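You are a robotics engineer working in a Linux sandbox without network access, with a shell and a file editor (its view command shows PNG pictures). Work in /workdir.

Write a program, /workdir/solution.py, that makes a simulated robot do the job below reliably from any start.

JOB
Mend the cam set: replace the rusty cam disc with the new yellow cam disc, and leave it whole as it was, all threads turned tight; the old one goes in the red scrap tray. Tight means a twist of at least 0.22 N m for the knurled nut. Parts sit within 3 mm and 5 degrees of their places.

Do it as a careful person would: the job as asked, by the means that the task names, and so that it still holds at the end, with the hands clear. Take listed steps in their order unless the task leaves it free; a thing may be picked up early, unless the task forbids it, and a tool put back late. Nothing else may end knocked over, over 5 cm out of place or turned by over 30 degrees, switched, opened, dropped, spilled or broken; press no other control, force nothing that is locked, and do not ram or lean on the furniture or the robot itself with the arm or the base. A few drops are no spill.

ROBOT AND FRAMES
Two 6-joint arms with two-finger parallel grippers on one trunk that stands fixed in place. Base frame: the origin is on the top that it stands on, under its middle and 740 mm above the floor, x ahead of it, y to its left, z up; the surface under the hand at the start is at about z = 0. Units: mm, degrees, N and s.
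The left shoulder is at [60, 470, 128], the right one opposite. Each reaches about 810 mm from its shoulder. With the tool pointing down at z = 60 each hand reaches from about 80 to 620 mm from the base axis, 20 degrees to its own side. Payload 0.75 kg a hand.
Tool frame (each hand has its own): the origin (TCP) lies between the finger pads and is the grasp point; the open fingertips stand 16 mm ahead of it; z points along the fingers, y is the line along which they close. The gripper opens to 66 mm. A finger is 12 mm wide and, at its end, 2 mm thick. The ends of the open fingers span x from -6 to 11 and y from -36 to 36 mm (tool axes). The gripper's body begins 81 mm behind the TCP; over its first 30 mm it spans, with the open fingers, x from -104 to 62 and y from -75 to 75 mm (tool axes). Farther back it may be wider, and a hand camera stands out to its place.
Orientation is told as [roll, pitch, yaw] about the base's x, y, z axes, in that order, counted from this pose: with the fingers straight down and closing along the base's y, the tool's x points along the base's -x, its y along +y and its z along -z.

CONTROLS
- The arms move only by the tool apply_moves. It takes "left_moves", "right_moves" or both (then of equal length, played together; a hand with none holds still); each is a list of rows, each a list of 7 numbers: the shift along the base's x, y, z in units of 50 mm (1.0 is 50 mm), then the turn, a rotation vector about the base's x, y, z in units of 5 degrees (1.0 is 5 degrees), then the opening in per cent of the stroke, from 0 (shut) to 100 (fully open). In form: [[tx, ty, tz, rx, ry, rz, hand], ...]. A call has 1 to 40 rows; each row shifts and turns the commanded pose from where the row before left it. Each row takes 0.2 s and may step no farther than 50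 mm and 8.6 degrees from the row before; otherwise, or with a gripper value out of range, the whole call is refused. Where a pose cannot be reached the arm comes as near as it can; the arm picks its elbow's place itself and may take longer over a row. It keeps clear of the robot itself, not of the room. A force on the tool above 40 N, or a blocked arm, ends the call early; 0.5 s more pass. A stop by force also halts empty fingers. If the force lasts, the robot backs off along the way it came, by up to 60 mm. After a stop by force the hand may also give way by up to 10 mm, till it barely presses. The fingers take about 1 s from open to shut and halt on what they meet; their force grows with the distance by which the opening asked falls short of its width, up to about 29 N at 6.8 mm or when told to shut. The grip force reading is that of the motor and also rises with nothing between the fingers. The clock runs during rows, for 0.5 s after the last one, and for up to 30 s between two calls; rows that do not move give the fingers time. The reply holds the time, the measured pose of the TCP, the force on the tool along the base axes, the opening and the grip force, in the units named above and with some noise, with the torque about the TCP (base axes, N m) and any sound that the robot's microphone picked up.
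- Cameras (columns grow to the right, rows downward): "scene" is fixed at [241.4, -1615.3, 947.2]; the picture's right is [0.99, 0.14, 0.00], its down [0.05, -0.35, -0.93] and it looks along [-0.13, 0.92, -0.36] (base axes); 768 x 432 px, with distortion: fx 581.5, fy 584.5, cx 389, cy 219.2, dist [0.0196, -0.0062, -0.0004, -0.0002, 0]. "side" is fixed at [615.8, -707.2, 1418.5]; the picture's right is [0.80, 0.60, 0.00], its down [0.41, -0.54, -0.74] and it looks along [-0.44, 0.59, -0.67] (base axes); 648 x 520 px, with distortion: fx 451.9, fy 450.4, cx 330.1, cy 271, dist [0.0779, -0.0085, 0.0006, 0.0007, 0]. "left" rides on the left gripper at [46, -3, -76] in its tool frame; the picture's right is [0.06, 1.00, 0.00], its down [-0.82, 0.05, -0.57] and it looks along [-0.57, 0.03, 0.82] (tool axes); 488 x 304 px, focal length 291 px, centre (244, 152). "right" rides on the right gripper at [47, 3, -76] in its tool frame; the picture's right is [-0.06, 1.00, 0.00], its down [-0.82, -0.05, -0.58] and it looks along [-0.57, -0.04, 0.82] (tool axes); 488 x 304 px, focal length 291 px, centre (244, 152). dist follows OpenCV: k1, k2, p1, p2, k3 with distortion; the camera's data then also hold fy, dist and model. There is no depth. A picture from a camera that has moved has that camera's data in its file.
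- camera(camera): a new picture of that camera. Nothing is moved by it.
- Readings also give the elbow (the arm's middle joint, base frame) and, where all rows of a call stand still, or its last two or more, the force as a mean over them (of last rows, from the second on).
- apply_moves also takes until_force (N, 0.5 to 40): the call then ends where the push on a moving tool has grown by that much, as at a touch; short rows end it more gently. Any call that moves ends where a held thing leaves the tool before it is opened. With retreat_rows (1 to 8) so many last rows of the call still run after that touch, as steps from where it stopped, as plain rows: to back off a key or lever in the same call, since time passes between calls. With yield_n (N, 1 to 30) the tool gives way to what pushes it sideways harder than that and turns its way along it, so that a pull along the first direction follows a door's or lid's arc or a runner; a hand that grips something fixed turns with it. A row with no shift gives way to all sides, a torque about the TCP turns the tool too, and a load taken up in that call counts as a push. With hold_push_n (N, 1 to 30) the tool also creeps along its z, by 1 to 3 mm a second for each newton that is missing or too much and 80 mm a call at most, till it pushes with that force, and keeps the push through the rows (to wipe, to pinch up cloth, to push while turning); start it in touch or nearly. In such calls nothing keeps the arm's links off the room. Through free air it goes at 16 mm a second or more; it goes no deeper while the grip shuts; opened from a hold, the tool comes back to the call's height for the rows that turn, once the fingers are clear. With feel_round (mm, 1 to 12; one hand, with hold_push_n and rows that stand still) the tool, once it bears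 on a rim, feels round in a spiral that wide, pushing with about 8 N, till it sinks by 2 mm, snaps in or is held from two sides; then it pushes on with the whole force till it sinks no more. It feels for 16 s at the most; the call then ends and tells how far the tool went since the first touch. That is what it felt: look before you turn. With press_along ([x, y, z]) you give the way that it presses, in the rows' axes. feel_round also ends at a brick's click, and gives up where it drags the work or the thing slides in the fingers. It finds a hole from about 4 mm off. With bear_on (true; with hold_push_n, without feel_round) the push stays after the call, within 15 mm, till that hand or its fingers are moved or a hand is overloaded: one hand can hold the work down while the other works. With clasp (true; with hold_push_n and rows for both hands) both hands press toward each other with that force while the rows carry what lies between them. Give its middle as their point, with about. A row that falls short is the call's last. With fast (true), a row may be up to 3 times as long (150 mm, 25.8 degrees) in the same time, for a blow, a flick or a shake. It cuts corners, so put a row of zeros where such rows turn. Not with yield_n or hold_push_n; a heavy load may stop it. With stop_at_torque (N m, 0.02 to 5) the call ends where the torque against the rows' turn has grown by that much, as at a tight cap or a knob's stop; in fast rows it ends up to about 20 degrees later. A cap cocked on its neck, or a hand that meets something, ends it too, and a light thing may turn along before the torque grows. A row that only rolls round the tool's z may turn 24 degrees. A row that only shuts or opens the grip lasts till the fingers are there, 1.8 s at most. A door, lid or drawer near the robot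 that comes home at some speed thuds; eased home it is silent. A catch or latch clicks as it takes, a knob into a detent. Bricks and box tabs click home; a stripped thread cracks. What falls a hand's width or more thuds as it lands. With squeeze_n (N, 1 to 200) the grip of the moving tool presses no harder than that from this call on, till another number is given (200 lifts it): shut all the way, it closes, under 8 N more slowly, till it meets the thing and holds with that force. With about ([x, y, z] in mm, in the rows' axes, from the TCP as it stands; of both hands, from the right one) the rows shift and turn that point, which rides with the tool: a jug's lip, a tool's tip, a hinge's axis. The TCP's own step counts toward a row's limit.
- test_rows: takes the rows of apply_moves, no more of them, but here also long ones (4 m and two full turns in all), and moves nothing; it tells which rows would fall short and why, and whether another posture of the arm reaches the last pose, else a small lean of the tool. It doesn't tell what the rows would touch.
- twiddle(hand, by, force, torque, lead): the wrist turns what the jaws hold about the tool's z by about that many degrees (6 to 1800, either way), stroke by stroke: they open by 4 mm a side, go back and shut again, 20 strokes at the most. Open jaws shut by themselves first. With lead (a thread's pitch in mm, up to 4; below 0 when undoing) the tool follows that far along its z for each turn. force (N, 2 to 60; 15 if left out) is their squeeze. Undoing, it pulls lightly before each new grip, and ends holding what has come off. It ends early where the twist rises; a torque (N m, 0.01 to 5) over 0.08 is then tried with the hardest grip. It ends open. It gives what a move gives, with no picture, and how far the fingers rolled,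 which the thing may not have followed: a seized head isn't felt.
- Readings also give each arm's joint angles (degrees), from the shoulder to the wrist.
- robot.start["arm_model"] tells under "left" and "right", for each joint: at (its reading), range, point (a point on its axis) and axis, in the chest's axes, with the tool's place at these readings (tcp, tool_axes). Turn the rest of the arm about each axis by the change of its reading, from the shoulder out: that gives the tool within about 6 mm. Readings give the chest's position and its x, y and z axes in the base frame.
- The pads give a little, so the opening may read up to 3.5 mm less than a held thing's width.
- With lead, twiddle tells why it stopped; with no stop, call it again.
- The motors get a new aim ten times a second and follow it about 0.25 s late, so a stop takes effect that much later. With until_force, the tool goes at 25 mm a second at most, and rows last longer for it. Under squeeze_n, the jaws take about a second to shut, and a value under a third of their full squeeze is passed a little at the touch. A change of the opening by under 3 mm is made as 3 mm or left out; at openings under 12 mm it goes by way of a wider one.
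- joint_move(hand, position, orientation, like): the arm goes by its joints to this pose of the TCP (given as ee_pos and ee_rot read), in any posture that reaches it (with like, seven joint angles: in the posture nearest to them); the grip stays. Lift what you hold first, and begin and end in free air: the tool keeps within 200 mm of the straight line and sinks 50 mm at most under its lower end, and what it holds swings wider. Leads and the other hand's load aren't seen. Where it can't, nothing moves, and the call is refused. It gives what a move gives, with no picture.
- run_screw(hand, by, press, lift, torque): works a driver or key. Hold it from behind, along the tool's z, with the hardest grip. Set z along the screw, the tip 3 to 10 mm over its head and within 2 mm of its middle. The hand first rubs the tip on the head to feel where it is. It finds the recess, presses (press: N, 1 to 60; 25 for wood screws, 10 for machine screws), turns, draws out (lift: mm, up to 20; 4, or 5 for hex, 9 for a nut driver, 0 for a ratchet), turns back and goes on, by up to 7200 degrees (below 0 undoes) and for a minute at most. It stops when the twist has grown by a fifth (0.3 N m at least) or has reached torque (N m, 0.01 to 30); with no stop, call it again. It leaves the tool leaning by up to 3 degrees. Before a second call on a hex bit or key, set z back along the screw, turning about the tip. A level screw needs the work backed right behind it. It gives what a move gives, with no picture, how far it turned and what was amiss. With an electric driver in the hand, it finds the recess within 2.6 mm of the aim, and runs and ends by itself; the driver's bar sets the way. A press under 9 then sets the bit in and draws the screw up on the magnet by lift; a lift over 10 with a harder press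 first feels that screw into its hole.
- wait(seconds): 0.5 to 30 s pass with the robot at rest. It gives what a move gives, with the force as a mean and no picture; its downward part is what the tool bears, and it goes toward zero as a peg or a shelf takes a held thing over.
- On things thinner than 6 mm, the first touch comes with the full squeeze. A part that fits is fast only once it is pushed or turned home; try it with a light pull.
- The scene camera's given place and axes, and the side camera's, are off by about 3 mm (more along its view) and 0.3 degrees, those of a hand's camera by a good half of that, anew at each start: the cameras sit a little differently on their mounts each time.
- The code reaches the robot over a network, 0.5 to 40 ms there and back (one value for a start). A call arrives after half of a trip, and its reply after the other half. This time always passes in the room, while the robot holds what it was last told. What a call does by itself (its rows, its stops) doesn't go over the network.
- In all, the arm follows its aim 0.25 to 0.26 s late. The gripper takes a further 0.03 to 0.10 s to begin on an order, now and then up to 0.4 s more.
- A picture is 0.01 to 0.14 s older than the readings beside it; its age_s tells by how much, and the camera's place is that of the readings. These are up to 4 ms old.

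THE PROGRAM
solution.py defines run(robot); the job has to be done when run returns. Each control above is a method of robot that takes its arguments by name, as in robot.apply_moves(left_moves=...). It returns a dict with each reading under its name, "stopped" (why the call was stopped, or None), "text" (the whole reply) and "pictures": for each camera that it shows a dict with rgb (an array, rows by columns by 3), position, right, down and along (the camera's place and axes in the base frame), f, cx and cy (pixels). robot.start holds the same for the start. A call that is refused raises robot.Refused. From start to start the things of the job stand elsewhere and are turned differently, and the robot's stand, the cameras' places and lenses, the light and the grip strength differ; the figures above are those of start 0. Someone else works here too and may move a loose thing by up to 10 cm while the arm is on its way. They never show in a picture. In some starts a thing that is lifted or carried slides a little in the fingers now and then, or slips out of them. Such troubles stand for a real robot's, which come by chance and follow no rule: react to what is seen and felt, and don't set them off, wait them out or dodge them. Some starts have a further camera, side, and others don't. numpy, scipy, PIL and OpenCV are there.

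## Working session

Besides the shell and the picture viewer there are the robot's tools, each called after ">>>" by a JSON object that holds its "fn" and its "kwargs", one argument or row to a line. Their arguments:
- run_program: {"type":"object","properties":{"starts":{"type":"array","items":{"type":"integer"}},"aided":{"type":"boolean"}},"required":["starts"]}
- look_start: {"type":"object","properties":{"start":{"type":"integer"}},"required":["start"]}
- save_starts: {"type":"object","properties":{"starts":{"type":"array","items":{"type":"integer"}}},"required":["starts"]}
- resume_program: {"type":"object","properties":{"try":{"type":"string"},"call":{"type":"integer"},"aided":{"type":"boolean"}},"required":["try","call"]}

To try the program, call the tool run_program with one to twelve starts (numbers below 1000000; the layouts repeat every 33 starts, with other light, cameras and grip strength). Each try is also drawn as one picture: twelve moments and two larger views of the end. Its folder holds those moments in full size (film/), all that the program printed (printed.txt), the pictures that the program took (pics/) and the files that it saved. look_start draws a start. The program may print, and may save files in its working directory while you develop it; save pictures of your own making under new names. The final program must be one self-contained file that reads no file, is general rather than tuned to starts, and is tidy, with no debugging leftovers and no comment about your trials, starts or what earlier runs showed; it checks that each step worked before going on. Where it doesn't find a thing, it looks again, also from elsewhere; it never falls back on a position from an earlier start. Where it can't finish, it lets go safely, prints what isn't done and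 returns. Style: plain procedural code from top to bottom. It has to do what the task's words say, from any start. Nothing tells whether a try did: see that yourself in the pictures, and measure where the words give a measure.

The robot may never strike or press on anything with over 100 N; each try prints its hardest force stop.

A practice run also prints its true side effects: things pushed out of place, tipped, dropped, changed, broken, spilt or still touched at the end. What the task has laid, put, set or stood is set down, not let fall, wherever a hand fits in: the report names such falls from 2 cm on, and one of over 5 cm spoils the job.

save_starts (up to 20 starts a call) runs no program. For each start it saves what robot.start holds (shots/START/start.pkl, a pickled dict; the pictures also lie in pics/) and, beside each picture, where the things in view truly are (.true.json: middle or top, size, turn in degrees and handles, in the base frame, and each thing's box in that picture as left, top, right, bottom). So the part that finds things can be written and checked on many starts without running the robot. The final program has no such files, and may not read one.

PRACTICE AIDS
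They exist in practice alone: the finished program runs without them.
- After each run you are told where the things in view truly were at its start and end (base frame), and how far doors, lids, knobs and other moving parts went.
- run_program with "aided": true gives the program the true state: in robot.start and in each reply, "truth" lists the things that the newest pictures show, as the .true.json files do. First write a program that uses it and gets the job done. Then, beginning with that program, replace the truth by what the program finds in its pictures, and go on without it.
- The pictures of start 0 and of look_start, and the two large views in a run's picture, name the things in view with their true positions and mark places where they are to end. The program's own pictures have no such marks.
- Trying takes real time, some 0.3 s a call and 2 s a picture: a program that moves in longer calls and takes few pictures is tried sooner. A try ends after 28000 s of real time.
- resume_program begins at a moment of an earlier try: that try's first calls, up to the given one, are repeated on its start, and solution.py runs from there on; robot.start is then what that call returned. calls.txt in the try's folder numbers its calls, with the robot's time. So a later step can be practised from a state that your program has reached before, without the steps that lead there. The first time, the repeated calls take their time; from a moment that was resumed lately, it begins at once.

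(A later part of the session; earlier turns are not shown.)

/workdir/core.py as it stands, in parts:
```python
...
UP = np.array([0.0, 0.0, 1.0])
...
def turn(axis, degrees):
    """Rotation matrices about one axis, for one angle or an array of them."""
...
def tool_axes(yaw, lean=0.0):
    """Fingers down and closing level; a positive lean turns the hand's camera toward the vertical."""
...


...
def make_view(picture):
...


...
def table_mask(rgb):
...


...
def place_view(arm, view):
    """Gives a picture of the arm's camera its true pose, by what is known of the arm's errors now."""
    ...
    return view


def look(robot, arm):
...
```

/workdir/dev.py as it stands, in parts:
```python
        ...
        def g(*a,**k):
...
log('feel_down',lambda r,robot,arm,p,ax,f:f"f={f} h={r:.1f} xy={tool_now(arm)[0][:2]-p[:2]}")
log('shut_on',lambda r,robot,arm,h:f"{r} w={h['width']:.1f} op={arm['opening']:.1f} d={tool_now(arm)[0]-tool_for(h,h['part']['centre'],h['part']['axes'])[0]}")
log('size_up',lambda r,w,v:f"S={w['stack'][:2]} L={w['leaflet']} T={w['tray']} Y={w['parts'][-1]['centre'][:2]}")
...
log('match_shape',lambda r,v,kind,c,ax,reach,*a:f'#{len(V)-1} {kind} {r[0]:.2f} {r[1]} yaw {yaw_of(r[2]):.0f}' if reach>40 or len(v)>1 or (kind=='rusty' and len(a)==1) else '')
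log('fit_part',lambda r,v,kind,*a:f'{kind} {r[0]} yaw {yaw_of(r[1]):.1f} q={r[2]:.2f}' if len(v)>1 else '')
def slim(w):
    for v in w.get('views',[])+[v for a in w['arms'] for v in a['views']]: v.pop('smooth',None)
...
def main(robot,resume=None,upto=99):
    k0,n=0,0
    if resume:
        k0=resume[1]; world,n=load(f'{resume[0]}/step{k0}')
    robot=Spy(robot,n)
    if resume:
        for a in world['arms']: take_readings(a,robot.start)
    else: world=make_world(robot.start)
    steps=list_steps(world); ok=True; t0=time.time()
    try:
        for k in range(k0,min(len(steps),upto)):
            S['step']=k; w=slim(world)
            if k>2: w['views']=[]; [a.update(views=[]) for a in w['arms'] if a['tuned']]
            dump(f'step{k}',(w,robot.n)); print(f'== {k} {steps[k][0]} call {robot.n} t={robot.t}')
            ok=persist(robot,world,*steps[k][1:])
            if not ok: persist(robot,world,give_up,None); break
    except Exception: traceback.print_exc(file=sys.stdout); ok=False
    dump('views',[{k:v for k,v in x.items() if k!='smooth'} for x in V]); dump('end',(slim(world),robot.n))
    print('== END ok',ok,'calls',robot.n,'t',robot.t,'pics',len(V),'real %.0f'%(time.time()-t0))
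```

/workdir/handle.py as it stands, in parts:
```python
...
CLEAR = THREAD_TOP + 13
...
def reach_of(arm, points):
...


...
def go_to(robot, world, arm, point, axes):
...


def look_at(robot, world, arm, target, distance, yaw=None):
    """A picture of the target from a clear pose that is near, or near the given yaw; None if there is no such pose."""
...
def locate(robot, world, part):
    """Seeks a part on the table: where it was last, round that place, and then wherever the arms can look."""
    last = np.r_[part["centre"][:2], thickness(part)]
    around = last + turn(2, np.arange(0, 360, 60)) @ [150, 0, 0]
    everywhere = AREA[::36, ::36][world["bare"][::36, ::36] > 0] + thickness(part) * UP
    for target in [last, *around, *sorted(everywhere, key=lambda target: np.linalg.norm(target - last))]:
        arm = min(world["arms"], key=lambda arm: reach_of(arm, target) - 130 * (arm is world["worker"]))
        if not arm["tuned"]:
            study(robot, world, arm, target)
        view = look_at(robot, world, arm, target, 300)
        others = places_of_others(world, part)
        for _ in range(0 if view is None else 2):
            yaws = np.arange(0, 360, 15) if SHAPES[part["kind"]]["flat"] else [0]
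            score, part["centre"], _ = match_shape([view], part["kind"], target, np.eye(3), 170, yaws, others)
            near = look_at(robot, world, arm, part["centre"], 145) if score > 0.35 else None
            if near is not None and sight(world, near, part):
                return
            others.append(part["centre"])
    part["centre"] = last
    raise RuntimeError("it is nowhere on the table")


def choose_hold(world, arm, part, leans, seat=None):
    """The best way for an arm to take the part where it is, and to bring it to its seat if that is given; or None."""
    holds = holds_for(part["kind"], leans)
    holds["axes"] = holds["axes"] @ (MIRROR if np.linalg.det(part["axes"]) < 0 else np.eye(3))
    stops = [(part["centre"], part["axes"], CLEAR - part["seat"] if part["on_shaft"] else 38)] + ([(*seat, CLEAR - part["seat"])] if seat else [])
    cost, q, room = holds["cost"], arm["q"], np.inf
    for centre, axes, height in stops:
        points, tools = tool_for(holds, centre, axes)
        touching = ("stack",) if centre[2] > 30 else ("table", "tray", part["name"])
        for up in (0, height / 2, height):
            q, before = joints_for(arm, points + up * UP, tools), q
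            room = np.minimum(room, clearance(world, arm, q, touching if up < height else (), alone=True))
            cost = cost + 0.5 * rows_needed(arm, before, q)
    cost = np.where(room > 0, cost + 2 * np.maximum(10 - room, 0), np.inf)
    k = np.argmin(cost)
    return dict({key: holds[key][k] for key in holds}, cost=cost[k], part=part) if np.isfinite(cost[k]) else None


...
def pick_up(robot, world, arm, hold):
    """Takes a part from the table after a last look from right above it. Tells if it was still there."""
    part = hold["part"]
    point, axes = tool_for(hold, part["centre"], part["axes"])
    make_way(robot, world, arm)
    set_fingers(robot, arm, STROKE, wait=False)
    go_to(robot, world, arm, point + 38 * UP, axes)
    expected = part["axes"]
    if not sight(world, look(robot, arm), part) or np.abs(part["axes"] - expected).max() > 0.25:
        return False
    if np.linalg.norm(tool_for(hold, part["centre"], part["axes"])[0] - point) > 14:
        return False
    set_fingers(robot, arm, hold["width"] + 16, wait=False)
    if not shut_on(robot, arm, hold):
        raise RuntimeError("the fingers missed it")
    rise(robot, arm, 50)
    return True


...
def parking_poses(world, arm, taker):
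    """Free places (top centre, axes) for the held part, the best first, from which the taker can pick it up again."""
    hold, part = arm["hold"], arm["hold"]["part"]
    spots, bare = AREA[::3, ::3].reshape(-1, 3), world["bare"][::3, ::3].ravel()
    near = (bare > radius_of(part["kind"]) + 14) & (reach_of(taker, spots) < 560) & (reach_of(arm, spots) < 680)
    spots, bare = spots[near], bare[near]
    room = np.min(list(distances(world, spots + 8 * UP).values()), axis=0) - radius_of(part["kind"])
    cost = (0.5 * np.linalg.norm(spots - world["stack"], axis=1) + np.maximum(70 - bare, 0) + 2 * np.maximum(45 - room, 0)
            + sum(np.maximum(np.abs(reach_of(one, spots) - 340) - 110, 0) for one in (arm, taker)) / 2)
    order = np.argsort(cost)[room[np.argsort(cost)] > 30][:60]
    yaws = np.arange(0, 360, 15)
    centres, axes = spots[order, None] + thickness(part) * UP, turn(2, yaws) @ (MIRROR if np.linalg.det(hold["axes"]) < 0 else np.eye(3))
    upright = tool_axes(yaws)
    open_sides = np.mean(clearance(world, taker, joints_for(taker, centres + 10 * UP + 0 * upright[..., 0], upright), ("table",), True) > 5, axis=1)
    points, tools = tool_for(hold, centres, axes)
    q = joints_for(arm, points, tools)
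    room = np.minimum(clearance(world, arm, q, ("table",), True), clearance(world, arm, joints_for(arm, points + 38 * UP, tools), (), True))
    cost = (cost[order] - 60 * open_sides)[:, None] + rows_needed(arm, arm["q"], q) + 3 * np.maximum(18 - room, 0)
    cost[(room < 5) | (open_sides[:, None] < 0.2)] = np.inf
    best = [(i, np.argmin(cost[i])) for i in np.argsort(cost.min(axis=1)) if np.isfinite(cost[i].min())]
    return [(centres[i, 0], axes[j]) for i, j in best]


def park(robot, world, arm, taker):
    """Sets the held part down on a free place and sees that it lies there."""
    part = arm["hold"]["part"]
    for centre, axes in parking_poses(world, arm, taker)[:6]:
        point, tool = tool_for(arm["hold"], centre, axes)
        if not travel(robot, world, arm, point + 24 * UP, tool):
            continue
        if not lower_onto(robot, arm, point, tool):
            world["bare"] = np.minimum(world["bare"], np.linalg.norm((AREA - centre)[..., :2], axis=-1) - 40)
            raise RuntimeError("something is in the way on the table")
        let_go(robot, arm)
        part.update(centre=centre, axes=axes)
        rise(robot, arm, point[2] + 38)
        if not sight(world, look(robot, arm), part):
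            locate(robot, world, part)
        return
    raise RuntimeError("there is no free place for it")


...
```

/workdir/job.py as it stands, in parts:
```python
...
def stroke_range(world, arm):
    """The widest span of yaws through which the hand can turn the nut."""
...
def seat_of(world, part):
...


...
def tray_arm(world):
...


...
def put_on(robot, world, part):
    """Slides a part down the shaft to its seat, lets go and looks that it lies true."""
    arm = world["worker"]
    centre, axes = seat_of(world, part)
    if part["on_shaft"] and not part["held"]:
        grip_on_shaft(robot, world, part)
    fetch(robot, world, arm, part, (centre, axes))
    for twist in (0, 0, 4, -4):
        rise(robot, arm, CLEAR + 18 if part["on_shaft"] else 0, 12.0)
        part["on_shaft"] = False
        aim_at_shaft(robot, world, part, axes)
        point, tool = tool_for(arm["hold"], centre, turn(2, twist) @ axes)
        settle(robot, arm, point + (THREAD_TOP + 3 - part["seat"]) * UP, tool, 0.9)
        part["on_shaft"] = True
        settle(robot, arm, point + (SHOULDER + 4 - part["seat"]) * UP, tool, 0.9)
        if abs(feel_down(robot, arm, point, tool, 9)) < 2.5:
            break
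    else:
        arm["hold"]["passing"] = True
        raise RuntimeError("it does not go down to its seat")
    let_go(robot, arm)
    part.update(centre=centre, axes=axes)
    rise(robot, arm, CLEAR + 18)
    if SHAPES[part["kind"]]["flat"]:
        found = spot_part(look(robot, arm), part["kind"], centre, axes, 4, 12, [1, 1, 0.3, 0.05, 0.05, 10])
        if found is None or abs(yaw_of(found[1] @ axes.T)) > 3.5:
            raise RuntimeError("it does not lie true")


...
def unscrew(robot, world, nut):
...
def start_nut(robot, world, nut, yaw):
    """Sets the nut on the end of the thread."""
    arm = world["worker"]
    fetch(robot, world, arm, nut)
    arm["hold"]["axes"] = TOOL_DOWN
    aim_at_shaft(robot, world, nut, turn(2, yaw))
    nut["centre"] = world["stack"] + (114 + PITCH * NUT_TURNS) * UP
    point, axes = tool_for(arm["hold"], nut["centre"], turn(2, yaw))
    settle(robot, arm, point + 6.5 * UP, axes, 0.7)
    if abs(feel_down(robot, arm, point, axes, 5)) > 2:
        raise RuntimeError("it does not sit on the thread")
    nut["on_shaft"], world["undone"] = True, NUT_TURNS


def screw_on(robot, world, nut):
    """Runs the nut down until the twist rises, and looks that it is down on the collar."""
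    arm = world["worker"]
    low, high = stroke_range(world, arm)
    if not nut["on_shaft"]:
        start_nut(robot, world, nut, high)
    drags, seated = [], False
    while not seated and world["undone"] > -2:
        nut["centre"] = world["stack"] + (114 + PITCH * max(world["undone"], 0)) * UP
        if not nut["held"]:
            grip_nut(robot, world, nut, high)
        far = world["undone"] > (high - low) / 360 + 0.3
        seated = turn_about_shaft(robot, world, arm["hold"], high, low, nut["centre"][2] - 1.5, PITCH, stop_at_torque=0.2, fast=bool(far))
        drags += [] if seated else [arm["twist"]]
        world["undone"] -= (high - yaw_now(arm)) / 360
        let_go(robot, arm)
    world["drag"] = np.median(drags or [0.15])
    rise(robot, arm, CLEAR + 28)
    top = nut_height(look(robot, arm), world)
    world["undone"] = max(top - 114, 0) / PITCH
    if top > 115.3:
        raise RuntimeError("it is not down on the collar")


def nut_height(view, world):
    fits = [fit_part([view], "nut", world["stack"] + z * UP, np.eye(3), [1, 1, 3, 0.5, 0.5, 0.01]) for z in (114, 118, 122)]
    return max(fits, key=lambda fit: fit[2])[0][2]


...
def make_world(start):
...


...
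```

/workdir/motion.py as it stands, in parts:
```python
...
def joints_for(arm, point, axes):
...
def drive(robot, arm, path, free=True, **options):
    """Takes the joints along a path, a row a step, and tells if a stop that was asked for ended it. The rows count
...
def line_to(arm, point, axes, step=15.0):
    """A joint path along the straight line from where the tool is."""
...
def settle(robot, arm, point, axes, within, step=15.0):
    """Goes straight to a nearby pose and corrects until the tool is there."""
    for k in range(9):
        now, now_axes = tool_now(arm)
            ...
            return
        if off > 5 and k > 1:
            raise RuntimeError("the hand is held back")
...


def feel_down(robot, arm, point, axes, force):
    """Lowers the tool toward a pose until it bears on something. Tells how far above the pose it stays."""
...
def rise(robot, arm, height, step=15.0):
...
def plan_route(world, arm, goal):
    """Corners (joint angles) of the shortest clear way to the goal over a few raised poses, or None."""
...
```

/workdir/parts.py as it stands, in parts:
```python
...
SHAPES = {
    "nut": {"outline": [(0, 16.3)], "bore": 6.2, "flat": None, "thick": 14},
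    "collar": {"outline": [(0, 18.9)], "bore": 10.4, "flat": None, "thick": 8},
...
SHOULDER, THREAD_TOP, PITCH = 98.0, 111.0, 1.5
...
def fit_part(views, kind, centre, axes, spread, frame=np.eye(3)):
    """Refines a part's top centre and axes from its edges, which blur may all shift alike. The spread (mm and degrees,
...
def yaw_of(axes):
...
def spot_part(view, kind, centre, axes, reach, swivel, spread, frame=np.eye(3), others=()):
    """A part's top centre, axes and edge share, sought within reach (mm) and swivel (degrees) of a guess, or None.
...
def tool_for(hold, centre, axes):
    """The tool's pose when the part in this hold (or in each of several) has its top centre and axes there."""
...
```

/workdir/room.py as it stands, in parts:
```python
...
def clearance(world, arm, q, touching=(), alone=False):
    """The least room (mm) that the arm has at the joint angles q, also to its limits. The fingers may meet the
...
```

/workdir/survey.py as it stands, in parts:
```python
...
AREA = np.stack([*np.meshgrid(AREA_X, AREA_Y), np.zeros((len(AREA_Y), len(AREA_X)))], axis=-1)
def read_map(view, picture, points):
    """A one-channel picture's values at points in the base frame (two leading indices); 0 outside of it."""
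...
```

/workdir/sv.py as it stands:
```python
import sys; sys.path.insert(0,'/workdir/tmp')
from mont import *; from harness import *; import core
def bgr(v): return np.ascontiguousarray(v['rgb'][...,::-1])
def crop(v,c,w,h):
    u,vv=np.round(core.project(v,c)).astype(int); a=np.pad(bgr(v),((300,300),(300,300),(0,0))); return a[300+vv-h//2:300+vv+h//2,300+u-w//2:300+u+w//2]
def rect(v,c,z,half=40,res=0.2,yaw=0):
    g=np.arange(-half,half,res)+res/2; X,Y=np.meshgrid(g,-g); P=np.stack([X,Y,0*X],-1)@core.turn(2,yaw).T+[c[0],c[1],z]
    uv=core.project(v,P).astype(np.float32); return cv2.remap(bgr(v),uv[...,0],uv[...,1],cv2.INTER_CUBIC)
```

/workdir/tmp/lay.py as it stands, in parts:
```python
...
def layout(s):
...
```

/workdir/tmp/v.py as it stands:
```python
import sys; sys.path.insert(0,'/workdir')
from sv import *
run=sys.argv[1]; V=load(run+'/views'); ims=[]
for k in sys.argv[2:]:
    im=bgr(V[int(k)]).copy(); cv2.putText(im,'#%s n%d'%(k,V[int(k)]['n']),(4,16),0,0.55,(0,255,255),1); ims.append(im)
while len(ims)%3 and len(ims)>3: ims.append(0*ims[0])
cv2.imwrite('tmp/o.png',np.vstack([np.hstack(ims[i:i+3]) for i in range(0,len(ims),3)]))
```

View /workdir/tmp/o.png

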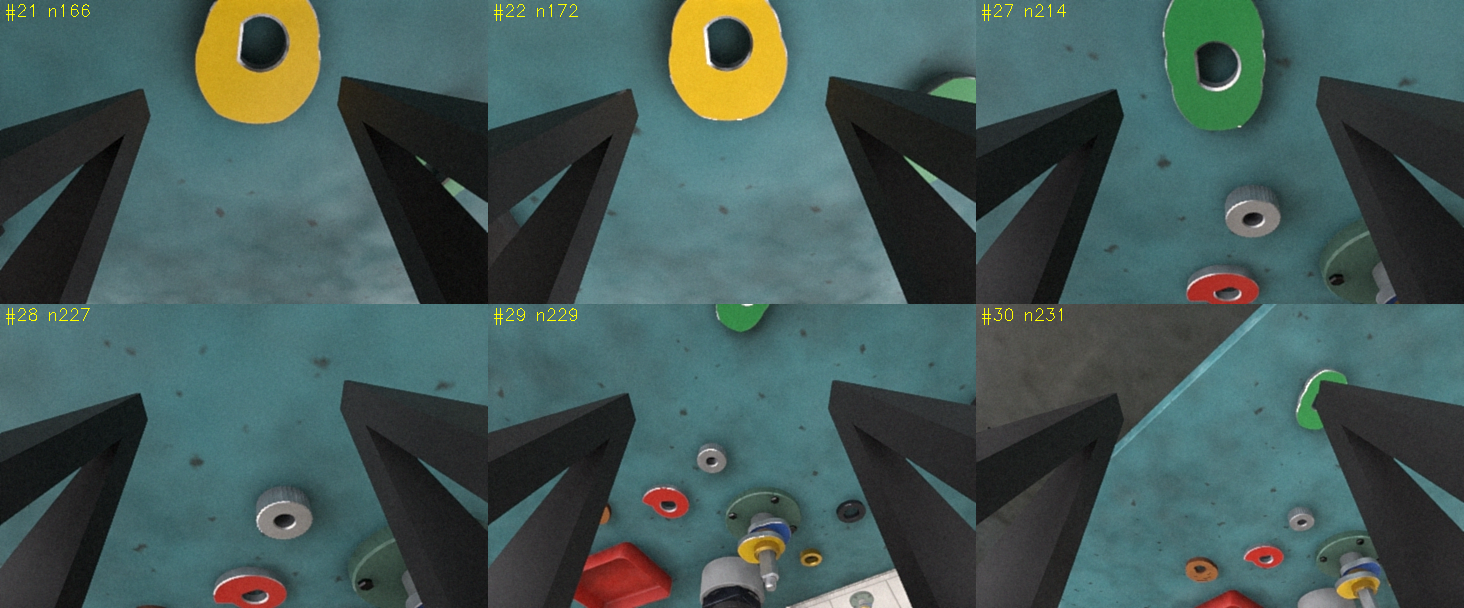

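```bash
cd /workdir && cat > harness.py <<'E'
import sys, pickle, numpy as np
np.set_printoptions(precision=2,suppress=True,linewidth=200)
KEYS=('time','left_','right_','chest')
class Spy:
    """dev wrapper: counts calls, prints unusual reply text, keeps a trace"""
    def __init__(s,robot,n=0): s.robot=robot; s.start=robot.start; s.Refused=robot.Refused; s.n=n; s.last=robot.start; s.truth=robot.start.get('truth'); s.t=0; s.trace=[]
    def __getattr__(s,name):
        def f(**kw):
            s.n+=1; r=getattr(s.robot,name)(**kw)
            if name!='camera':
                s.last=r; s.t=r.get('time',s.t)
                fr=sys._getframe(1); who=[]
                while fr and len(who)<5:
                    if fr.f_code.co_name not in('g','drive'): who.append(fr.f_code.co_name)
                    fr=fr.f_back
                s.trace.append((s.n,name,kw,{k:v for k,v in r.items() if k not in('pictures',)},who))
                x=[l for l in r['text'].split('\n') if not l.startswith(KEYS) and 'joints allow' not in l and 'as was asked' not in l and 'amount asked' not in l]
                if x: print(f'   [{s.n} t={s.t} {name}]',x,r['stopped'] if r['stopped'] and r['stopped'] not in r['text'] else '')
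            if r.get('truth'): s.truth=r['truth']
            return r
        return f
def dump(name,obj): pickle.dump(obj,open(name+'.pkl','wb'))
def load(name): return pickle.load(open('/workdir/runs/'+name+'.pkl','rb'))
E
sed -i "s/dump('end',(slim(world),robot.n))/dump('end',(slim(world),robot.n)); dump('trace',robot.trace)/" dev.py
cat > tmp/tr.py <<'E'
import sys; sys.path.insert(0,'/workdir')
from harness import *
np.set_printoptions(precision=1,suppress=True,linewidth=220)
run,a,b=sys.argv[1],int(sys.argv[2]),int(sys.argv[3]); prev={}
for n,name,kw,r,who in load(run+'/trace'):
    side='left' if 'left_moves' in kw else 'right' if 'right_moves' in kw else side
    rows=np.array(kw.get(side+'_moves',[[0]*7]),float); p=np.array(r[side+'_ee_pos'])
    if a<=n<=b: print(n,'%.1f'%r['time'],who[0][:9],side[0],len(rows),'cmd',rows[:,:3].sum(0)*50,'rot',rows[:,3:6].sum(0)*5,'g%.0f'%rows[-1,6],'got',p-prev.get(side,p),'z',p[2],'rpy',np.array(r[side+'_ee_rot']),'F',np.array(r[side+'_contact_force']),'op',r[side+'_opening'],r[side+'_grip_force'],'S' if r['stopped'] else '', 'LIM' if 'joints allow' in r['text'] else '')
    prev={s:np.array(r[s+'_ee_pos']) for s in('left','right')}
E
cat > solution.py <<'E'
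import sys; sys.path.insert(0,'/workdir')
from dev import main
def run(robot): main(robot,resume=('017_start0',9),upto=12)
E
```

```text
(no output)
```

>>> {"fn": "resume_program", "kwargs": {
  "try": "017_start0",
  "call": 160
}}

```text
start 0: the program ran to its end; ended at 327 s after 101 calls; force stops 0; side effects: none; picture: runs/018_start0/film.png
truly, at the start (base frame, mm): blue cam disc middle [89.0, -119.0, 34.0], turned 85.0 degrees; yellow cam disc middle [171.0, -232.0, 4.0], turned -44.0 degrees; green cam disc middle [95.0, -114.0, 70.0], turned 85.0 degrees; red cam disc middle [99.0, -112.0, 88.0], turned 85.0 degrees; thrust collar middle [95.0, -114.0, 96.0], turned 85.0 degrees; knurled nut middle [95.0, -114.0, 107.0], turned 85.0 degrees; rusty cam disc middle [95.0, -108.0, 52.0], turned 85.0 degrees; scrap top [110.0, 155.0, 4.0], turned 85.0 degrees
truly, at the end (base frame, mm): blue cam disc middle [89.0, -119.0, 34.0], turned 85.0 degrees; yellow cam disc middle [95.0, -108.0, 52.0], turned 86.0 degrees; green cam disc middle [95.0, -114.0, 70.0], turned 85.0 degrees; cam spacer middle [-23.0, -131.0, 5.0], turned 59.0 degrees; red cam disc middle [191.0, -23.0, 4.0], turned 60.0 degrees; thrust collar middle [37.0, -219.0, 4.0], turned 61.0 degrees; knurled nut middle [216.0, -117.0, 7.0], turned 14.0 degrees; rusty cam disc middle [240.0, 70.0, 4.0], turned 149.0 degrees; scrap top [110.0, 155.0, 4.0], turned 85.0 degrees; red scrap tray middle [110.0, 155.0, 15.0], turned 85.0 degrees; leaflet middle [-234.0, -114.0, 133.0], turned 93.0 degrees
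== 9 put on the yellow cam disc call 160 t=0
    match_shape #0 yellow 0.86 [ 171.5 -230.     8. ] yaw -45
    spot_part #1 yellow r29 d=[ 2.02  1.12 -0.01] yaw=-44.3 tilt=0.0 q=0.98
    spot_part #2 yellow r14 d=[-0.37  0.82 -0.  ] yaw=-0.7 tilt=0.0 q=0.84
    shut_on True w=51.7 op=50.6 d=[-0.41 -0.7  -0.99]
    spot_part #3 yellow r10 d=[-1.09  0.56  1.46] yaw=-0.3 tilt=1.6 q=0.92
    feel_down f=9 h=0.2 xy=[-0.96 -0.42]
    spot_part #4 yellow r4 d=[-0.28 -0.44 -0.29] yaw=1.6 tilt=0.0 q=0.54
== 10 put on the lower spacer call 183 t=250.4
    spot_part #5 spacer r14 d=[ 0.01 -0.16 -0.  ] yaw=-0.0 tilt=0.0 q=0.89
    shut_on True w=32.4 op=30.4 d=[ 0.74 -0.4   0.27]
    spot_part #6 spacer r10 d=[-0.8   0.89 -0.49] yaw=0.0 tilt=0.6 q=0.84
    feel_down f=9 h=0.5 xy=[-0.68 -0.89]
== 11 put on the green cam disc call 203 t=271.1
    spot_part #7 green r14 d=[ 0.59 -0.11 -0.01] yaw=0.1 tilt=0.0 q=0.81
    shut_on False w=43.8 op=55.4 d=[0.49 0.51 0.41]
green cam disc: the fingers missed it
    spot_part #8 green r14 None
    spot_part #8 green r29 None
    match_shape #9 green 0.72 [ 343.93 -244.22    8.  ] yaw 120
    spot_part #10 green r29 d=[ 0.93 -1.23 -0.01] yaw=-1.3 tilt=0.0 q=0.99
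    spot_part #11 green r14 d=[ 0.31 -0.25 -0.01] yaw=0.6 tilt=0.0 q=0.86
    shut_on True w=43.8 op=43.1 d=[-0.95 -0.31  0.06]
    spot_part #12 green r10 d=[-0.64  0.47  0.08] yaw=0.4 tilt=0.4 q=0.91
    feel_down f=9 h=-0.0 xy=[-0.39  0.5 ]
    spot_part #13 green r4 None
green cam disc: it does not lie true
    shut_on True w=43.8 op=43.1 d=[-0.16 -0.52 -0.04]
    spot_part #14 green r10 d=[-0.57  1.    0.28] yaw=-0.4 tilt=0.2 q=0.94
    feel_down f=9 h=0.1 xy=[-0.5   0.14]
    spot_part #15 green r4 d=[-0.49  0.29 -0.2 ] yaw=-0.4 tilt=0.0 q=0.74
== END ok True calls 261 t 327.0 pics 16 real 165
```

```bash
cd /workdir && python tmp/tr.py 018_start0 161 172 | cut -c1-210; echo; python tmp/tr.py 018_start0 203 218 | cut -c1-210; python tmp/v.py 018_start0 4 13 15
```

```text
161 221.3 follow r 9 cmd [ -20.4 -271.9  149.5] rot [ 2.6 -1.3 59.9] g97 got [0. 0. 0.] z 230.0 rpy [  -2.1   -2.9 -152.7] F [2.2 3.8 1.3] op 64.2 0.1  LIM
163 222.9 follow r 5 cmd [ -44.1  -31.5 -162.6] rot [ -2.2  -1.2 -15.2] g97 got [ -38.1  -33.6 -156.2] z 73.8 rpy [   0.    -1.8 -167.7] F [ 1.1 -0.5  2.1] op 64.2 0.1  LIM
165 230.1 follow r 32 cmd [  0.1 -12.4 -15.7] rot [  -6.1    0.9 -229.9] g100 got [ -4.6 -15.5 -18.7] z 55.1 rpy [ -1.6   0.8 -36.9] F [0.4 2.7 0.2] op 64.2 0.0  LIM
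167 231.1 settle r 2 cmd [  0.8   0.3 -25.6] rot [-0.6  0.5 -1.5] g100 got [  1.1  -0.7 -23.2] z 31.9 rpy [ -1.7   0.7 -38.3] F [-0.5  0.9  2.7] op 64.2 0.1  LIM
168 231.8 settle r 1 cmd [0.4 5.8 1.2] rot [0.1 0.2 0.6] g100 got [-0.2  1.6 -1.3] z 30.6 rpy [ -2.4   0.8 -38.7] F [-2.5 -3.2 -0.3] op 64.2 0.1  LIM
169 232.5 settle r 1 cmd [3.  4.5 5.7] rot [ 1.2 -0.7  0.7] g100 got [1.5 4.2 2.4] z 33.0 rpy [ -1.9   1.1 -38.4] F [-0.9 -0.3 -2.1] op 64.2 0.1  LIM
170 233.3 settle r 1 cmd [ -2.5  -5.8 -19.9] rot [-1.4  0.5  0.4] g100 got [  0.5  -1.5 -13.5] z 19.5 rpy [ -1.8   0.8 -38. ] F [-0.3 -0.4  1.6] op 64.2 0.1  LIM
171 234.8 set_finge r 1 cmd [0. 0. 0.] rot [0. 0. 0.] g0 got [-0.3  0.1 -0.5] z 19.0 rpy [ -1.8   0.7 -37.5] F [-1.4  0.1  4.5] op 50.6 28.9  LIM
172 235.9 rise r 3 cmd [ 1.7  4.3 40.3] rot [ 1.3 -0.7  0.5] g0 got [ 0.1  0.  34. ] z 53.0 rpy [ -2.    0.8 -37.4] F [ 0.4 -0.1 -4.4] op 50.6 28.8  LIM

203 271.1 rise r 5 cmd [-1.3 -2.5 77.2] rot [ 0.7 -0.1  0.4] g67 got [-0.1 -3.7 70.1] z 148.9 rpy [ 1.8  2.3 92.7] F [ 0.7  0.6 -2.4] op 44.4 0.0  LIM
204 273.5 follow r 9 cmd [181.  -68.3 -97.4] rot [ 1.4  0.8 23.6] g100 got [178.  -61.6 -85.3] z 63.6 rpy [  2.   -0.7 116.1] F [0.  0.8 1.2] op 66.0 0.0  LIM
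206 274.6 settle r 3 cmd [  1.1  -1.  -30.6] rot [-0.2  0.   0.5] g91 got [  1.   -1.5 -32.3] z 31.3 rpy [  2.   -0.9 116.6] F [0.7 1.1 2.6] op 60.1 0.1  LIM
207 275.3 settle r 1 cmd [0.8 4.6 6.9] rot [ 0.4 -0.7  0.4] g91 got [-0.4 -2.2 -0.8] z 30.5 rpy [  2.5  -0.4 116.9] F [-0.6 -1.8 -1.9] op 60.1 0.0  LIM
208 276.1 settle r 1 cmd [1.4 2.6 4.4] rot [ 0.5 -0.5 -0.4] g91 got [2.  2.7 3.1] z 33.6 rpy [  2.2  -0.5 116.9] F [-0.9 -1.1 -2.9] op 60.1 0.0  LIM
209 276.8 settle r 1 cmd [ -3.6  -4.2 -21.8] rot [-1.1  0.8 -0.5] g91 got [  0.9  -0.9 -11.9] z 21.7 rpy [  1.9  -0.4 116.5] F [1.6 0.7 1.8] op 60.1 0.0  LIM
210 277.5 settle r 1 cmd [-1.7  0.4 -1.7] rot [-0.   0.2 -0. ] g91 got [-2.  -0.4 -3.5] z 18.2 rpy [  2.   -0.5 116.2] F [1.2 0.7 2.3] op 60.1 0.1  LIM
211 278.2 settle r 1 cmd [4.2 3.4 8. ] rot [ 0.8 -0.8  0.4] g91 got [-0.2  0.2  1. ] z 19.2 rpy [  2.2  -0.5 116.2] F [-1.2 -2.  -1.4] op 60.1 0.2  LIM
212 279.7 set_finge r 1 cmd [0. 0. 0.] rot [0. 0. 0.] g0 got [1.1 0.3 1.4] z 20.6 rpy [  2.2  -0.2 116.4] F [-2.  -2.6 -1.3] op 0.0 22.5  LIM
213 281.2 set_finge r 1 cmd [0. 0. 0.] rot [0. 0. 0.] g85 got [-0.1  0.8 -0.2] z 20.4 rpy [  2.   -0.3 116.4] F [ 1.  -0.9 -0.3] op 55.4 0.0  LIM
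214 282.7 recover r 1 cmd [0. 0. 0.] rot [0. 0. 0.] g0 got [0. 0. 0.] z 20.4 rpy [  2.   -0.3 116.4] F [ 0.  -0.9 -0.9] op 55.4 0.2  
215 284.1 rise r 4 cmd [ 0.9 -0.8 54.9] rot [ 0.2 -0.2 -0.2] g85 got [ 0.2  0.2 50.9] z 71.3 rpy [  2.3  -0.3 116.5] F [ 0.1 -0.7 -3.4] op 55.4 0.1  LIM
216 285.3 follow r 1 cmd [ -3.3  -4.1 -22. ] rot [-0.8  0.9  0.1] g100 got [ -1.2  -1.2 -11.3] z 60.0 rpy [  2.1  -0.5 116.4] F [0.3 0.2 1.4] op 66.0 0.1  LIM
218 287.0 follow r 5 cmd [  5.4 -64.9 163.4] rot [  0.9  -0.6 -29.2] g100 got [  4.7 -62.6 152.5] z 212.5 rpy [ 1.7 -0.1 87.9] F [ 0.4  0.9 -2.5] op 66.0 0.1  LIM
```

View /workdir/tmp/o.png

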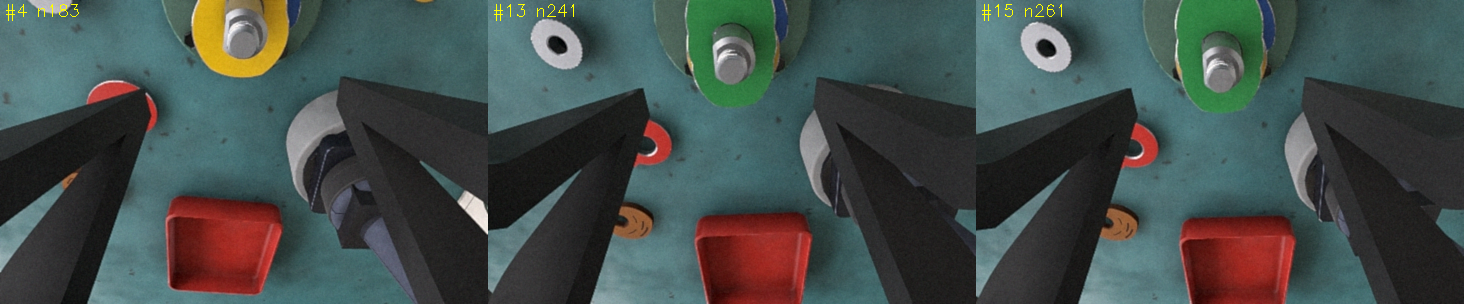

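```bash
cd /workdir && python - <<'E'
import sys; sys.path.insert(0,'/workdir')
from sv import *; from job import *
V=load('017_start0/views'); w,n=load('017_start0/end'); S=w['stack']; arm=w['worker']
def h(views,xy):
    fits=[fit_part(views,'nut',S+z*UP,np.eye(3),[xy,xy,3,.05,.05,.01]) for z in (114,118,122)]
    return ' '.join('%.1f(%.2f)'%(f[0][2],f[2]) for f in fits)
for ks in ([8],[9],[10],[11],[9,10],[8,9],[10,11],[46],[47],[48],[46,47],[46,48]):
    vs=[place_view(arm,dict(V[k])) for k in ks]; print(ks,[round(yaw_of(v['tool'][1]@TOOL_DOWN)) for v in vs],h(vs,0.3),'|',h(vs,2))
E
python tmp/v.py 017_start0 43 44 45 46 47 48
```

```text
[8] [75] 113.2(0.92) 113.6(0.94) 113.8(0.92) | 117.0(0.96) 118.8(0.97) 119.8(0.97)
[9] [150] 113.9(0.76) 114.4(0.72) 114.4(0.75) | 116.2(0.75) 117.8(0.81) 118.9(0.80)
[10] [16] 114.2(0.97) 114.4(0.95) 114.6(0.97) | 116.6(1.00) 117.5(1.00) 117.9(1.00)
[11] [74] 114.5(0.77) 114.5(0.76) 114.8(0.78) | 116.7(0.84) 117.0(0.85) 117.6(0.81)
[9, 10] [150, 16] 113.5(0.85) 113.3(0.83) 113.5(0.85) | 113.4(0.84) 113.4(0.88) 113.6(0.87)
[8, 9] [75, 150] 113.4(0.75) 113.3(0.78) 113.6(0.77) | 113.5(0.78) 113.5(0.77) 113.9(0.77)
[10, 11] [16, 74] 113.9(0.87) 113.9(0.86) 114.0(0.89) | 113.9(0.87) 114.0(0.87) 114.1(0.87)
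[46] [128] 114.7(0.72) 114.9(0.77) 115.0(0.80) | 116.6(0.80) 116.8(0.82) 117.1(0.80)
[47] [-147] 114.1(0.65) 114.2(0.63) 114.4(0.67) | 115.0(0.65) 115.4(0.65) 115.8(0.65)
[48] [-130] 113.9(0.63) 114.2(0.63) 114.4(0.62) | 115.3(0.67) 115.6(0.68) 116.2(0.66)
[46, 47] [128, -147] 113.5(0.67) 113.5(0.61) 113.5(0.62) | 113.5(0.65) 113.5(0.64) 113.5(0.65)
[46, 48] [128, -130] 113.5(0.64) 113.5(0.62) 113.6(0.62) | 113.4(0.63) 113.5(0.63) 113.5(0.66)
```

View /workdir/tmp/o.png

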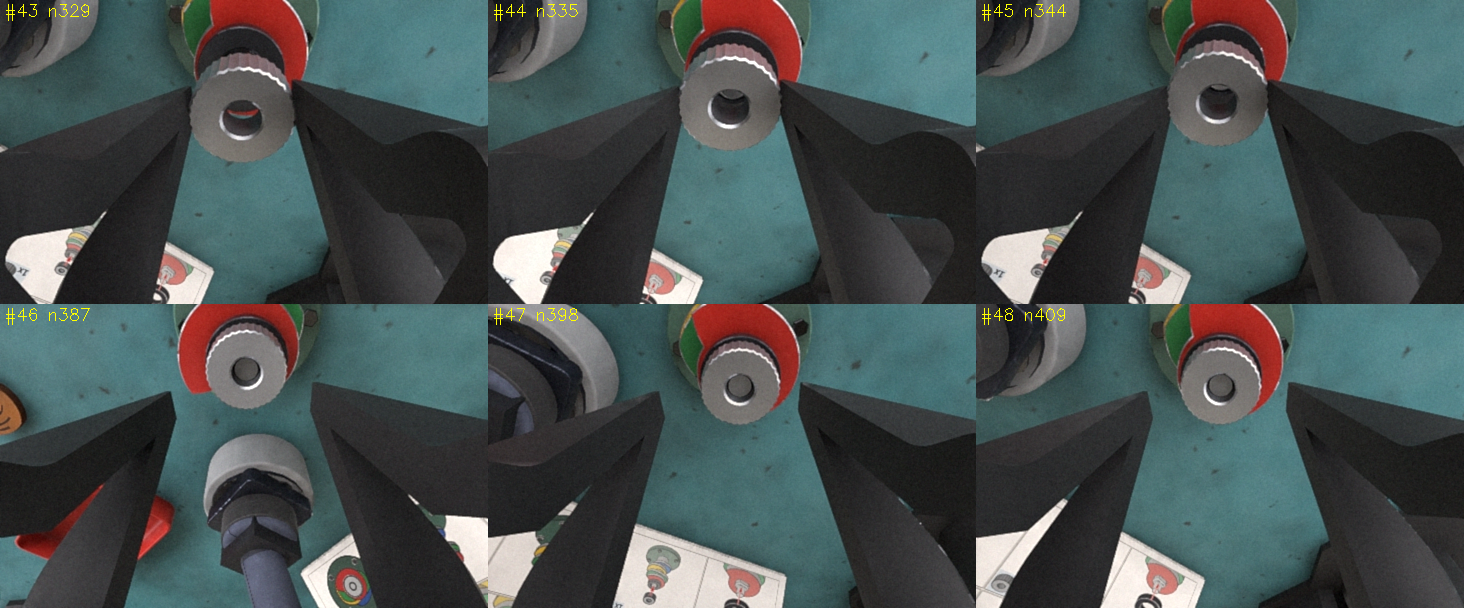

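```bash
cd /workdir && python - <<'E'
def sub(f,*pairs):
    s=open(f).read()
    for a,b in pairs:
        assert s.count(a)==1,(f,a,s.count(a)); s=s.replace(a,b)
    open(f,'w').write(s)
sub('parts.py',('"outline": [(0, 16.3)]','"outline": [(0, 16.6)]'))
sub('motion.py',('if off > 5 and k > 1:','if off > 6 and k > 2:'))
sub('handle.py',
('''    stops = [(part["centre"], part["axes"], CLEAR - part["seat"] if part["on_shaft"] else 38)] + ([(*seat, CLEAR - part["seat"])] if seat else [])
    cost, q, room = holds["cost"], arm["q"], np.inf
    for centre, axes, height in stops:
        points, tools = tool_for(holds, centre, axes)
        touching = ("stack",) if centre[2] > 30 else ("table", "tray", part["name"])
        for up in (0, height / 2, height):
            q, before = joints_for(arm, points + up * UP, tools), q
            room = np.minimum(room, clearance(world, arm, q, touching if up < height else (), alone=True))
''','''    cost, q, room = holds["cost"], arm["q"], np.inf
    for centre, axes in [(part["centre"], part["axes"])] + ([seat] if seat else []):
        points, tools = tool_for(holds, centre, axes)
        on_shaft = centre[2] > 30
        above = points + (CLEAR - part["seat"]) * UP if on_shaft else vantage(points, tools)
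        for share in (0, 0.5, 1):
            q, before = joints_for(arm, points + share * (above - points), tools), q
            touching = () if share == 1 else ("stack",) if on_shaft else ("table", "tray", part["name"])
            room = np.minimum(room, clearance(world, arm, q, touching, alone=True))
'''),
('''def choose_hold(''','''def vantage(point, axes):
    """A place above a gripping pose from which the hand's camera has the whole part in view."""
    return point + 36 * UP + 14 * axes[..., 0]


def choose_hold('''),
('go_to(robot, world, arm, point + 38 * UP, axes)','go_to(robot, world, arm, vantage(point, axes), axes)'),
('''        rise(robot, arm, point[2] + 38)
        if not sight''','''        rise(robot, arm, point[2] + 20)
        drive(robot, arm, line_to(arm, vantage(point, tool), tool))
        if not sight'''),
('joints_for(arm, points + 38 * UP, tools)','joints_for(arm, vantage(points, tools), tools)'),
('if score > 0.35 else None','if score > 0.3 else None'))
sub('job.py',
('''        found = spot_part(look(robot, arm), part["kind"], centre, axes, 4, 12, [1, 1, 0.3, 0.05, 0.05, 10])
        if found is None or abs(yaw_of(found[1] @ axes.T)) > 3.5:
            raise RuntimeError("it does not lie true")
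''','''        covers = [(world["stack"] + z * UP, 10) for z in np.arange(centre[2] + 4, THREAD_TOP, 8)]
        view = dict(look_at(robot, world, arm, centre, 170) or look(robot, arm), covers=covers)
        _, found, seen = fit_part([view], part["kind"], centre, axes, [0.7, 0.7, 0.3, 0.05, 0.05, 10])
        if seen < 0.5 or abs(yaw_of(found @ axes.T)) > 3.5:
            raise RuntimeError("it does not lie true")
'''),
('settle(robot, arm, point + 6.5 * UP, axes, 0.7)\n    if abs(feel_down(robot, arm, point, axes, 5)) > 2:','settle(robot, arm, point + 9 * UP, axes, 0.7)\n    if abs(feel_down(robot, arm, point, axes, 5)) > 3:'),
('''    top = nut_height(look(robot, arm), world)
    world["undone"] = max(top - 114, 0) / PITCH
    if top > 115.3:
''','''    top = nut_height(look_at(robot, world, arm, seat_of(world, nut)[0], 135) or look(robot, arm), world)
    world["undone"] = max(top - 114, 0) / PITCH
    if top > 119.5:
        unscrew(robot, world, nut)
    if top > 116:
'''),
('[1, 1, 3, 0.5, 0.5, 0.01]) for z','[0.3, 0.3, 3, 0.05, 0.05, 0.01]) for z'))
sub('dev.py',("if len(v)>1 else '')\ndef slim","if len(v)>1 or 'covers' in v[0] else '')\ndef slim"),("op={arm['opening']:.1f} d=","op={arm['opening'] if r else -1:.1f} d="))
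open('tmp/sub.py','w').write('''def sub(f,*pairs):
    s=open('/workdir/'+f).read()
    for a,b in pairs:
        assert s.count(a)==1,(f,a,s.count(a)); s=s.replace(a,b)
    open('/workdir/'+f,'w').write(s)
''')
E
cat > tmp/plan.py <<'E'
import sys,pickle,time; sys.path.insert(0,'/workdir'); sys.path.insert(0,'/workdir/tmp')
from job import *; from lay import layout
np.set_printoptions(precision=0,suppress=True,linewidth=220)
LL=pickle.load(open('tmp/leaf.pkl','rb'))
def jump(w,arm,p,R,notes,tag):
    q=joints_for(arm,p,R)
    if plan_route(w,arm,q) is None: notes.append('NOROUTE:'+tag)
    arm['q']=q
def home(w,arm):
    for o in w['arms']:
        if o is not arm: o['q']=joints_for(o,*o['home'])
def parkit(w,arm,taker,notes):
    part=arm['hold']['part']; P=parking_poses(w,arm,taker)
    if not P: notes.append('NOPARK:'+part['name']); part.update(held=False,centre=np.array([900,900,8.])); arm['hold']=None; return
    p,R=tool_for(arm['hold'],*P[0]); jump(w,arm,p+24*UP,R,notes,'park '+part['kind']); part.update(held=False,centre=P[0][0],axes=P[0][1]); arm['hold']=None; arm['q']=joints_for(arm,vantage(p,R),R)
def get(w,arm,part,seat,notes):
    for _ in range(3):
        direct=choose_hold(w,arm,part,[0],seat)
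        ways=[] if direct else [(o,h) for o in w['arms'] for h in [choose_hold(w,o,part,[0,-12,-24,-36])] if h]
        if not direct and not ways: notes.append('NOHOLD:'+part['name']); return False
        t,h=(arm,direct) if direct else min(ways,key=lambda x:x[1]['cost']-40*(x[0] is arm))
        p,R=tool_for(h,part['centre'],part['axes']); home(w,t); jump(w,t,vantage(p,R),R,notes,'pick '+part['kind']); t['hold']=h; part['held']=True
        if direct: return True
        notes.append('relay %s by %s lean %.0f'%(part['kind'],t['side'],np.degrees(np.arccos(-R[2,2])))); parkit(w,t,arm,notes)
    notes.append('LOOP'); return False
for s in (map(int,sys.argv[1:]) if sys.argv[1:] else range(33)):
    t0=time.time(); st=pickle.load(open(f'shots/{s}/start.pkl','rb')); T=layout(s); g=lambda n:np.r_[T[n].get('centre',T[n].get('top'))[:2],0.]
    w=make_world(st); w['stack']=g('knurled nut'); w['key']=turn(2,T['scrap']['yaw']); w['tray']=g('scrap')+T['scrap']['yaw']*UP; w['leaflet']=LL[s]
    Y=w['parts'][-1]; yy=T['yellow cam disc']['yaw']; Y.update(centre=g('yellow cam disc')+8*UP-turn(2,yy)@[6.5,0,0],axes=turn(2,yy),sure=True)
    for p in w['parts'][:-1]: p['centre'],p['axes']=seat_of(w,p)
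    bare=np.zeros(AREA.shape[:2],bool)
    for c,pic in st['pictures'].items():
        v=make_view(pic); bare|=read_map(v,table_mask(v['rgb']),AREA)>0.5
    bare=cv2.morphologyEx(bare.astype(np.uint8),cv2.MORPH_CLOSE,np.ones((21,21),np.uint8)); w['bare']=5*cv2.distanceTransform(np.pad(bare,1),cv2.DIST_L2,5)[1:-1,1:-1]
    for a in w['arms']: a['q']=joints_for(a,*a['home'])
    arm=w['worker']=max(w['arms'],key=lambda arm: min(np.ptp(stroke_range(w, arm)), 200) - reach_of(arm, w["stack"]) - 0.3 * reach_of(arm, Y["centre"]))
    notes=[]; rng=stroke_range(w,arm); rooms=[]
    for p in w['parts'][:-1]:
        h=choose_hold(w,arm,p,[0])
        if not h: notes.append('NOHOLD off:'+p['name']); break
        pt,R=tool_for(h,p['centre'],p['axes']); rooms.append(float(clearance(w,arm,joints_for(arm,pt,R),('stack',),True))); jump(w,arm,pt+(CLEAR-p['seat'])*UP,R,notes,'off '+p['kind']); arm['hold']=h; p.update(held=True,on_shaft=False)
        parkit(w,arm,tray_arm(w) if p['kind']=='rusty' else arm,notes)
    else:
        far=max(np.linalg.norm((p['centre']-w['stack'])[:2]) for p in w['parts'][:-1])
        for p in [Y]+w['parts'][-3::-1]:
            seat=seat_of(w,p)
            if not get(w,arm,p,seat,notes): break
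            jump(w,arm,*tool_for(arm['hold'],seat[0]+(CLEAR-p['seat'])*UP,seat[1]),notes,'on '+p['kind']); arm['hold']=None; p.update(held=False,on_shaft=True,centre=seat[0])
        a=tray_arm(w)
        if get(w,a,w['parts'][-2],None,notes):
            tools=tool_axes(w['tray'][2]+np.arange(0,360,15)); pts=w['tray']*[1,1,0]+12*UP-tools@a['hold']['centre']
            room=np.minimum(clearance(w,a,joints_for(a,pts,tools),('table','tray')),clearance(w,a,joints_for(a,pts+50*UP,tools))); notes.append('tray %s %d'%(a['side'],np.sum(room>2)))
    print(s,arm['side'],'stroke',np.ptp(rng),'rooms',np.array(rooms),'far %.0f'%far,notes,'%.0fs'%(time.time()-t0),flush=True)
E
python tmp/plan.py
```

```text
0 right stroke 300.0 rooms [73. 67. 55. 49. 40. 31. 23.] far 208 ['tray left 23'] 2s
1 right stroke 300.0 rooms [72. 67. 58. 49. 40. 31. 23.] far 213 ['tray left 23'] 2s
2 right stroke 300.0 rooms [59. 57. 43. 49. 40. 15. 23.] far 193 ['tray left 23'] 2s
3 right stroke 300.0 rooms [73. 67. 58. 49. 40. 31. 23.] far 203 ['tray left 23'] 2s
4 right stroke 300.0 rooms [73. 67. 58. 49. 40. 31. 23.] far 220 ['tray left 23'] 2s
5 right stroke 300.0 rooms [58. 22. 46. 32. 33. 31. 22.] far 199 ['NOROUTE:park rusty', 'tray left 23'] 2s
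6 right stroke 300.0 rooms [68. 67. 53. 49. 40. 31. 23.] far 211 ['tray left 23'] 2s
7 right stroke 300.0 rooms [69. 67. 52. 45. 40. 31. 23.] far 213 ['tray left 23'] 2s
8 right stroke 300.0 rooms [73. 67. 23. 49. 40. 31. 23.] far 206 ['tray right 22'] 2s
9 right stroke 300.0 rooms [58. 52. 37. 33. 40. 31. 23.] far 205 ['tray left 22'] 2s
10 right stroke 300.0 rooms [55. 56. 36. 49. 40. 31. 23.] far 240 ['NOROUTE:park rusty', 'NOROUTE:pick yellow', 'tray left 23'] 3s
11 right stroke 300.0 rooms [68. 26. 50. 49. 40. 31. 23.] far 196 ['tray left 23'] 2s
12 right stroke 300.0 rooms [53. 51. 49. 48. 40. 31. 22.] far 484 ['NOROUTE:park rusty', 'relay yellow by left lean 12', 'NOROUTE:park yellow', 'NOROUTE:pick rusty', 'tray left 23'] 3s
13 right stroke 300.0 rooms [70. 67. 58. 49. 40. 31. 23.] far 239 ['tray left 22'] 2s
14 right stroke 300.0 rooms [38. 40. 30. 22. 15. 11.  8.] far 214 ['tray left 23'] 2s
15 right stroke 300.0 rooms [72. 67. 58. 49. 40. 31. 23.] far 203 ['tray left 23'] 2s
16 right stroke 300.0 rooms [41. 39. 26. 17. 22. 21. 15.] far 195 ['tray left 23'] 2s
17 right stroke 300.0 rooms [61. 62. 43. 48. 40. 30. 23.] far 213 ['tray left 23'] 2s
18 right stroke 300.0 rooms [68. 67. 51. 49. 40. 31. 23.] far 223 ['tray left 22'] 2s
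19 right stroke 300.0 rooms [72. 63. 58. 49. 40. 31. 23.] far 237 ['tray left 22'] 2s
20 right stroke 300.0 rooms [73. 67. 58. 49. 40. 31. 23.] far 433 ['NOROUTE:park rusty', 'NOROUTE:pick rusty', 'relay rusty by left lean 12', 'NOROUTE:park rusty', 'tray left 22'] 3s
21 right stroke 300.0 rooms [67. 51. 58. 49. 40. 31. 23.] far 217 ['tray left 23'] 2s
22 right stroke 300.0 rooms [72. 67. 58. 49. 40. 31. 23.] far 208 ['NOROUTE:park rusty', 'tray left 22'] 2s
23 right stroke 300.0 rooms [73. 67.  9. 41. 40. 31. 23.] far 256 ['tray right 22'] 2s
24 right stroke 300.0 rooms [60. 60. 58. 49. 40. 28. 23.] far 221 ['tray left 23'] 2s
25 left stroke 300.0 rooms [62. 61. 55. 49. 40. 31. 23.] far 402 ['NOROUTE:park collar', 'NOROUTE:off red', 'NOROUTE:park red', 'NOROUTE:off spacer', 'NOROUTE:park spacer', 'NOROUTE:off rusty', 'relay yellow by left lean 12', 'NOROUTE:pick spacer', 'NOROUTE:on spacer', 'NOROUTE:pick red', 'NOROUTE:on red', 'NOROUTE:pick collar', 'NOROUTE:on collar', 'tray left 22'] 3s
26 right stroke 300.0 rooms [72. 67. 58. 49. 40. 31. 23.] far 1151 ['NOROUTE:park spacer', 'NOROUTE:off green', 'NOPARK:rusty cam disc', 'relay yellow by right lean 12', 'NOROUTE:pick spacer', 'NOROUTE:on spacer', 'NOROUTE:pick nut', 'NOROUTE:on nut', 'NOHOLD:rusty cam disc'] 3s
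27 left stroke 300.0 rooms [72. 67. 58. 49. 40. 31. 23.] far 207 ['NOROUTE:park rusty', 'NOROUTE:pick yellow', 'tray right 22'] 3s
28 right stroke 300.0 rooms [22. 21. 20. 19. 18. 16. 14.] far 471 ['NOROUTE:park nut', 'NOROUTE:park collar', 'NOROUTE:off spacer', 'NOROUTE:park spacer', 'NOROUTE:park rusty', 'NOROUTE:pick yellow', 'NOROUTE:pick rusty', 'tray left 23'] 3s
29 right stroke 300.0 rooms [49. 47. 46. 45. 40. 31. 22.] far 419 ['NOROUTE:park rusty', 'relay yellow by left lean 0', 'NOROUTE:pick rusty', 'tray left 21'] 3s
30 right stroke 300.0 rooms [56. 54. 53. 49. 40. 31. 23.] far 1119 ['NOPARK:rusty cam disc', 'NOHOLD:rusty cam disc'] 2s
31 right stroke 300.0 rooms [48. 51. 46. 33. 21. 24. 14.] far 236 ['tray left 23'] 2s
32 right stroke 300.0 rooms [73. 67. 58. 49. 40. 31. 23.] far 187 ['tray left 23'] 2s
```

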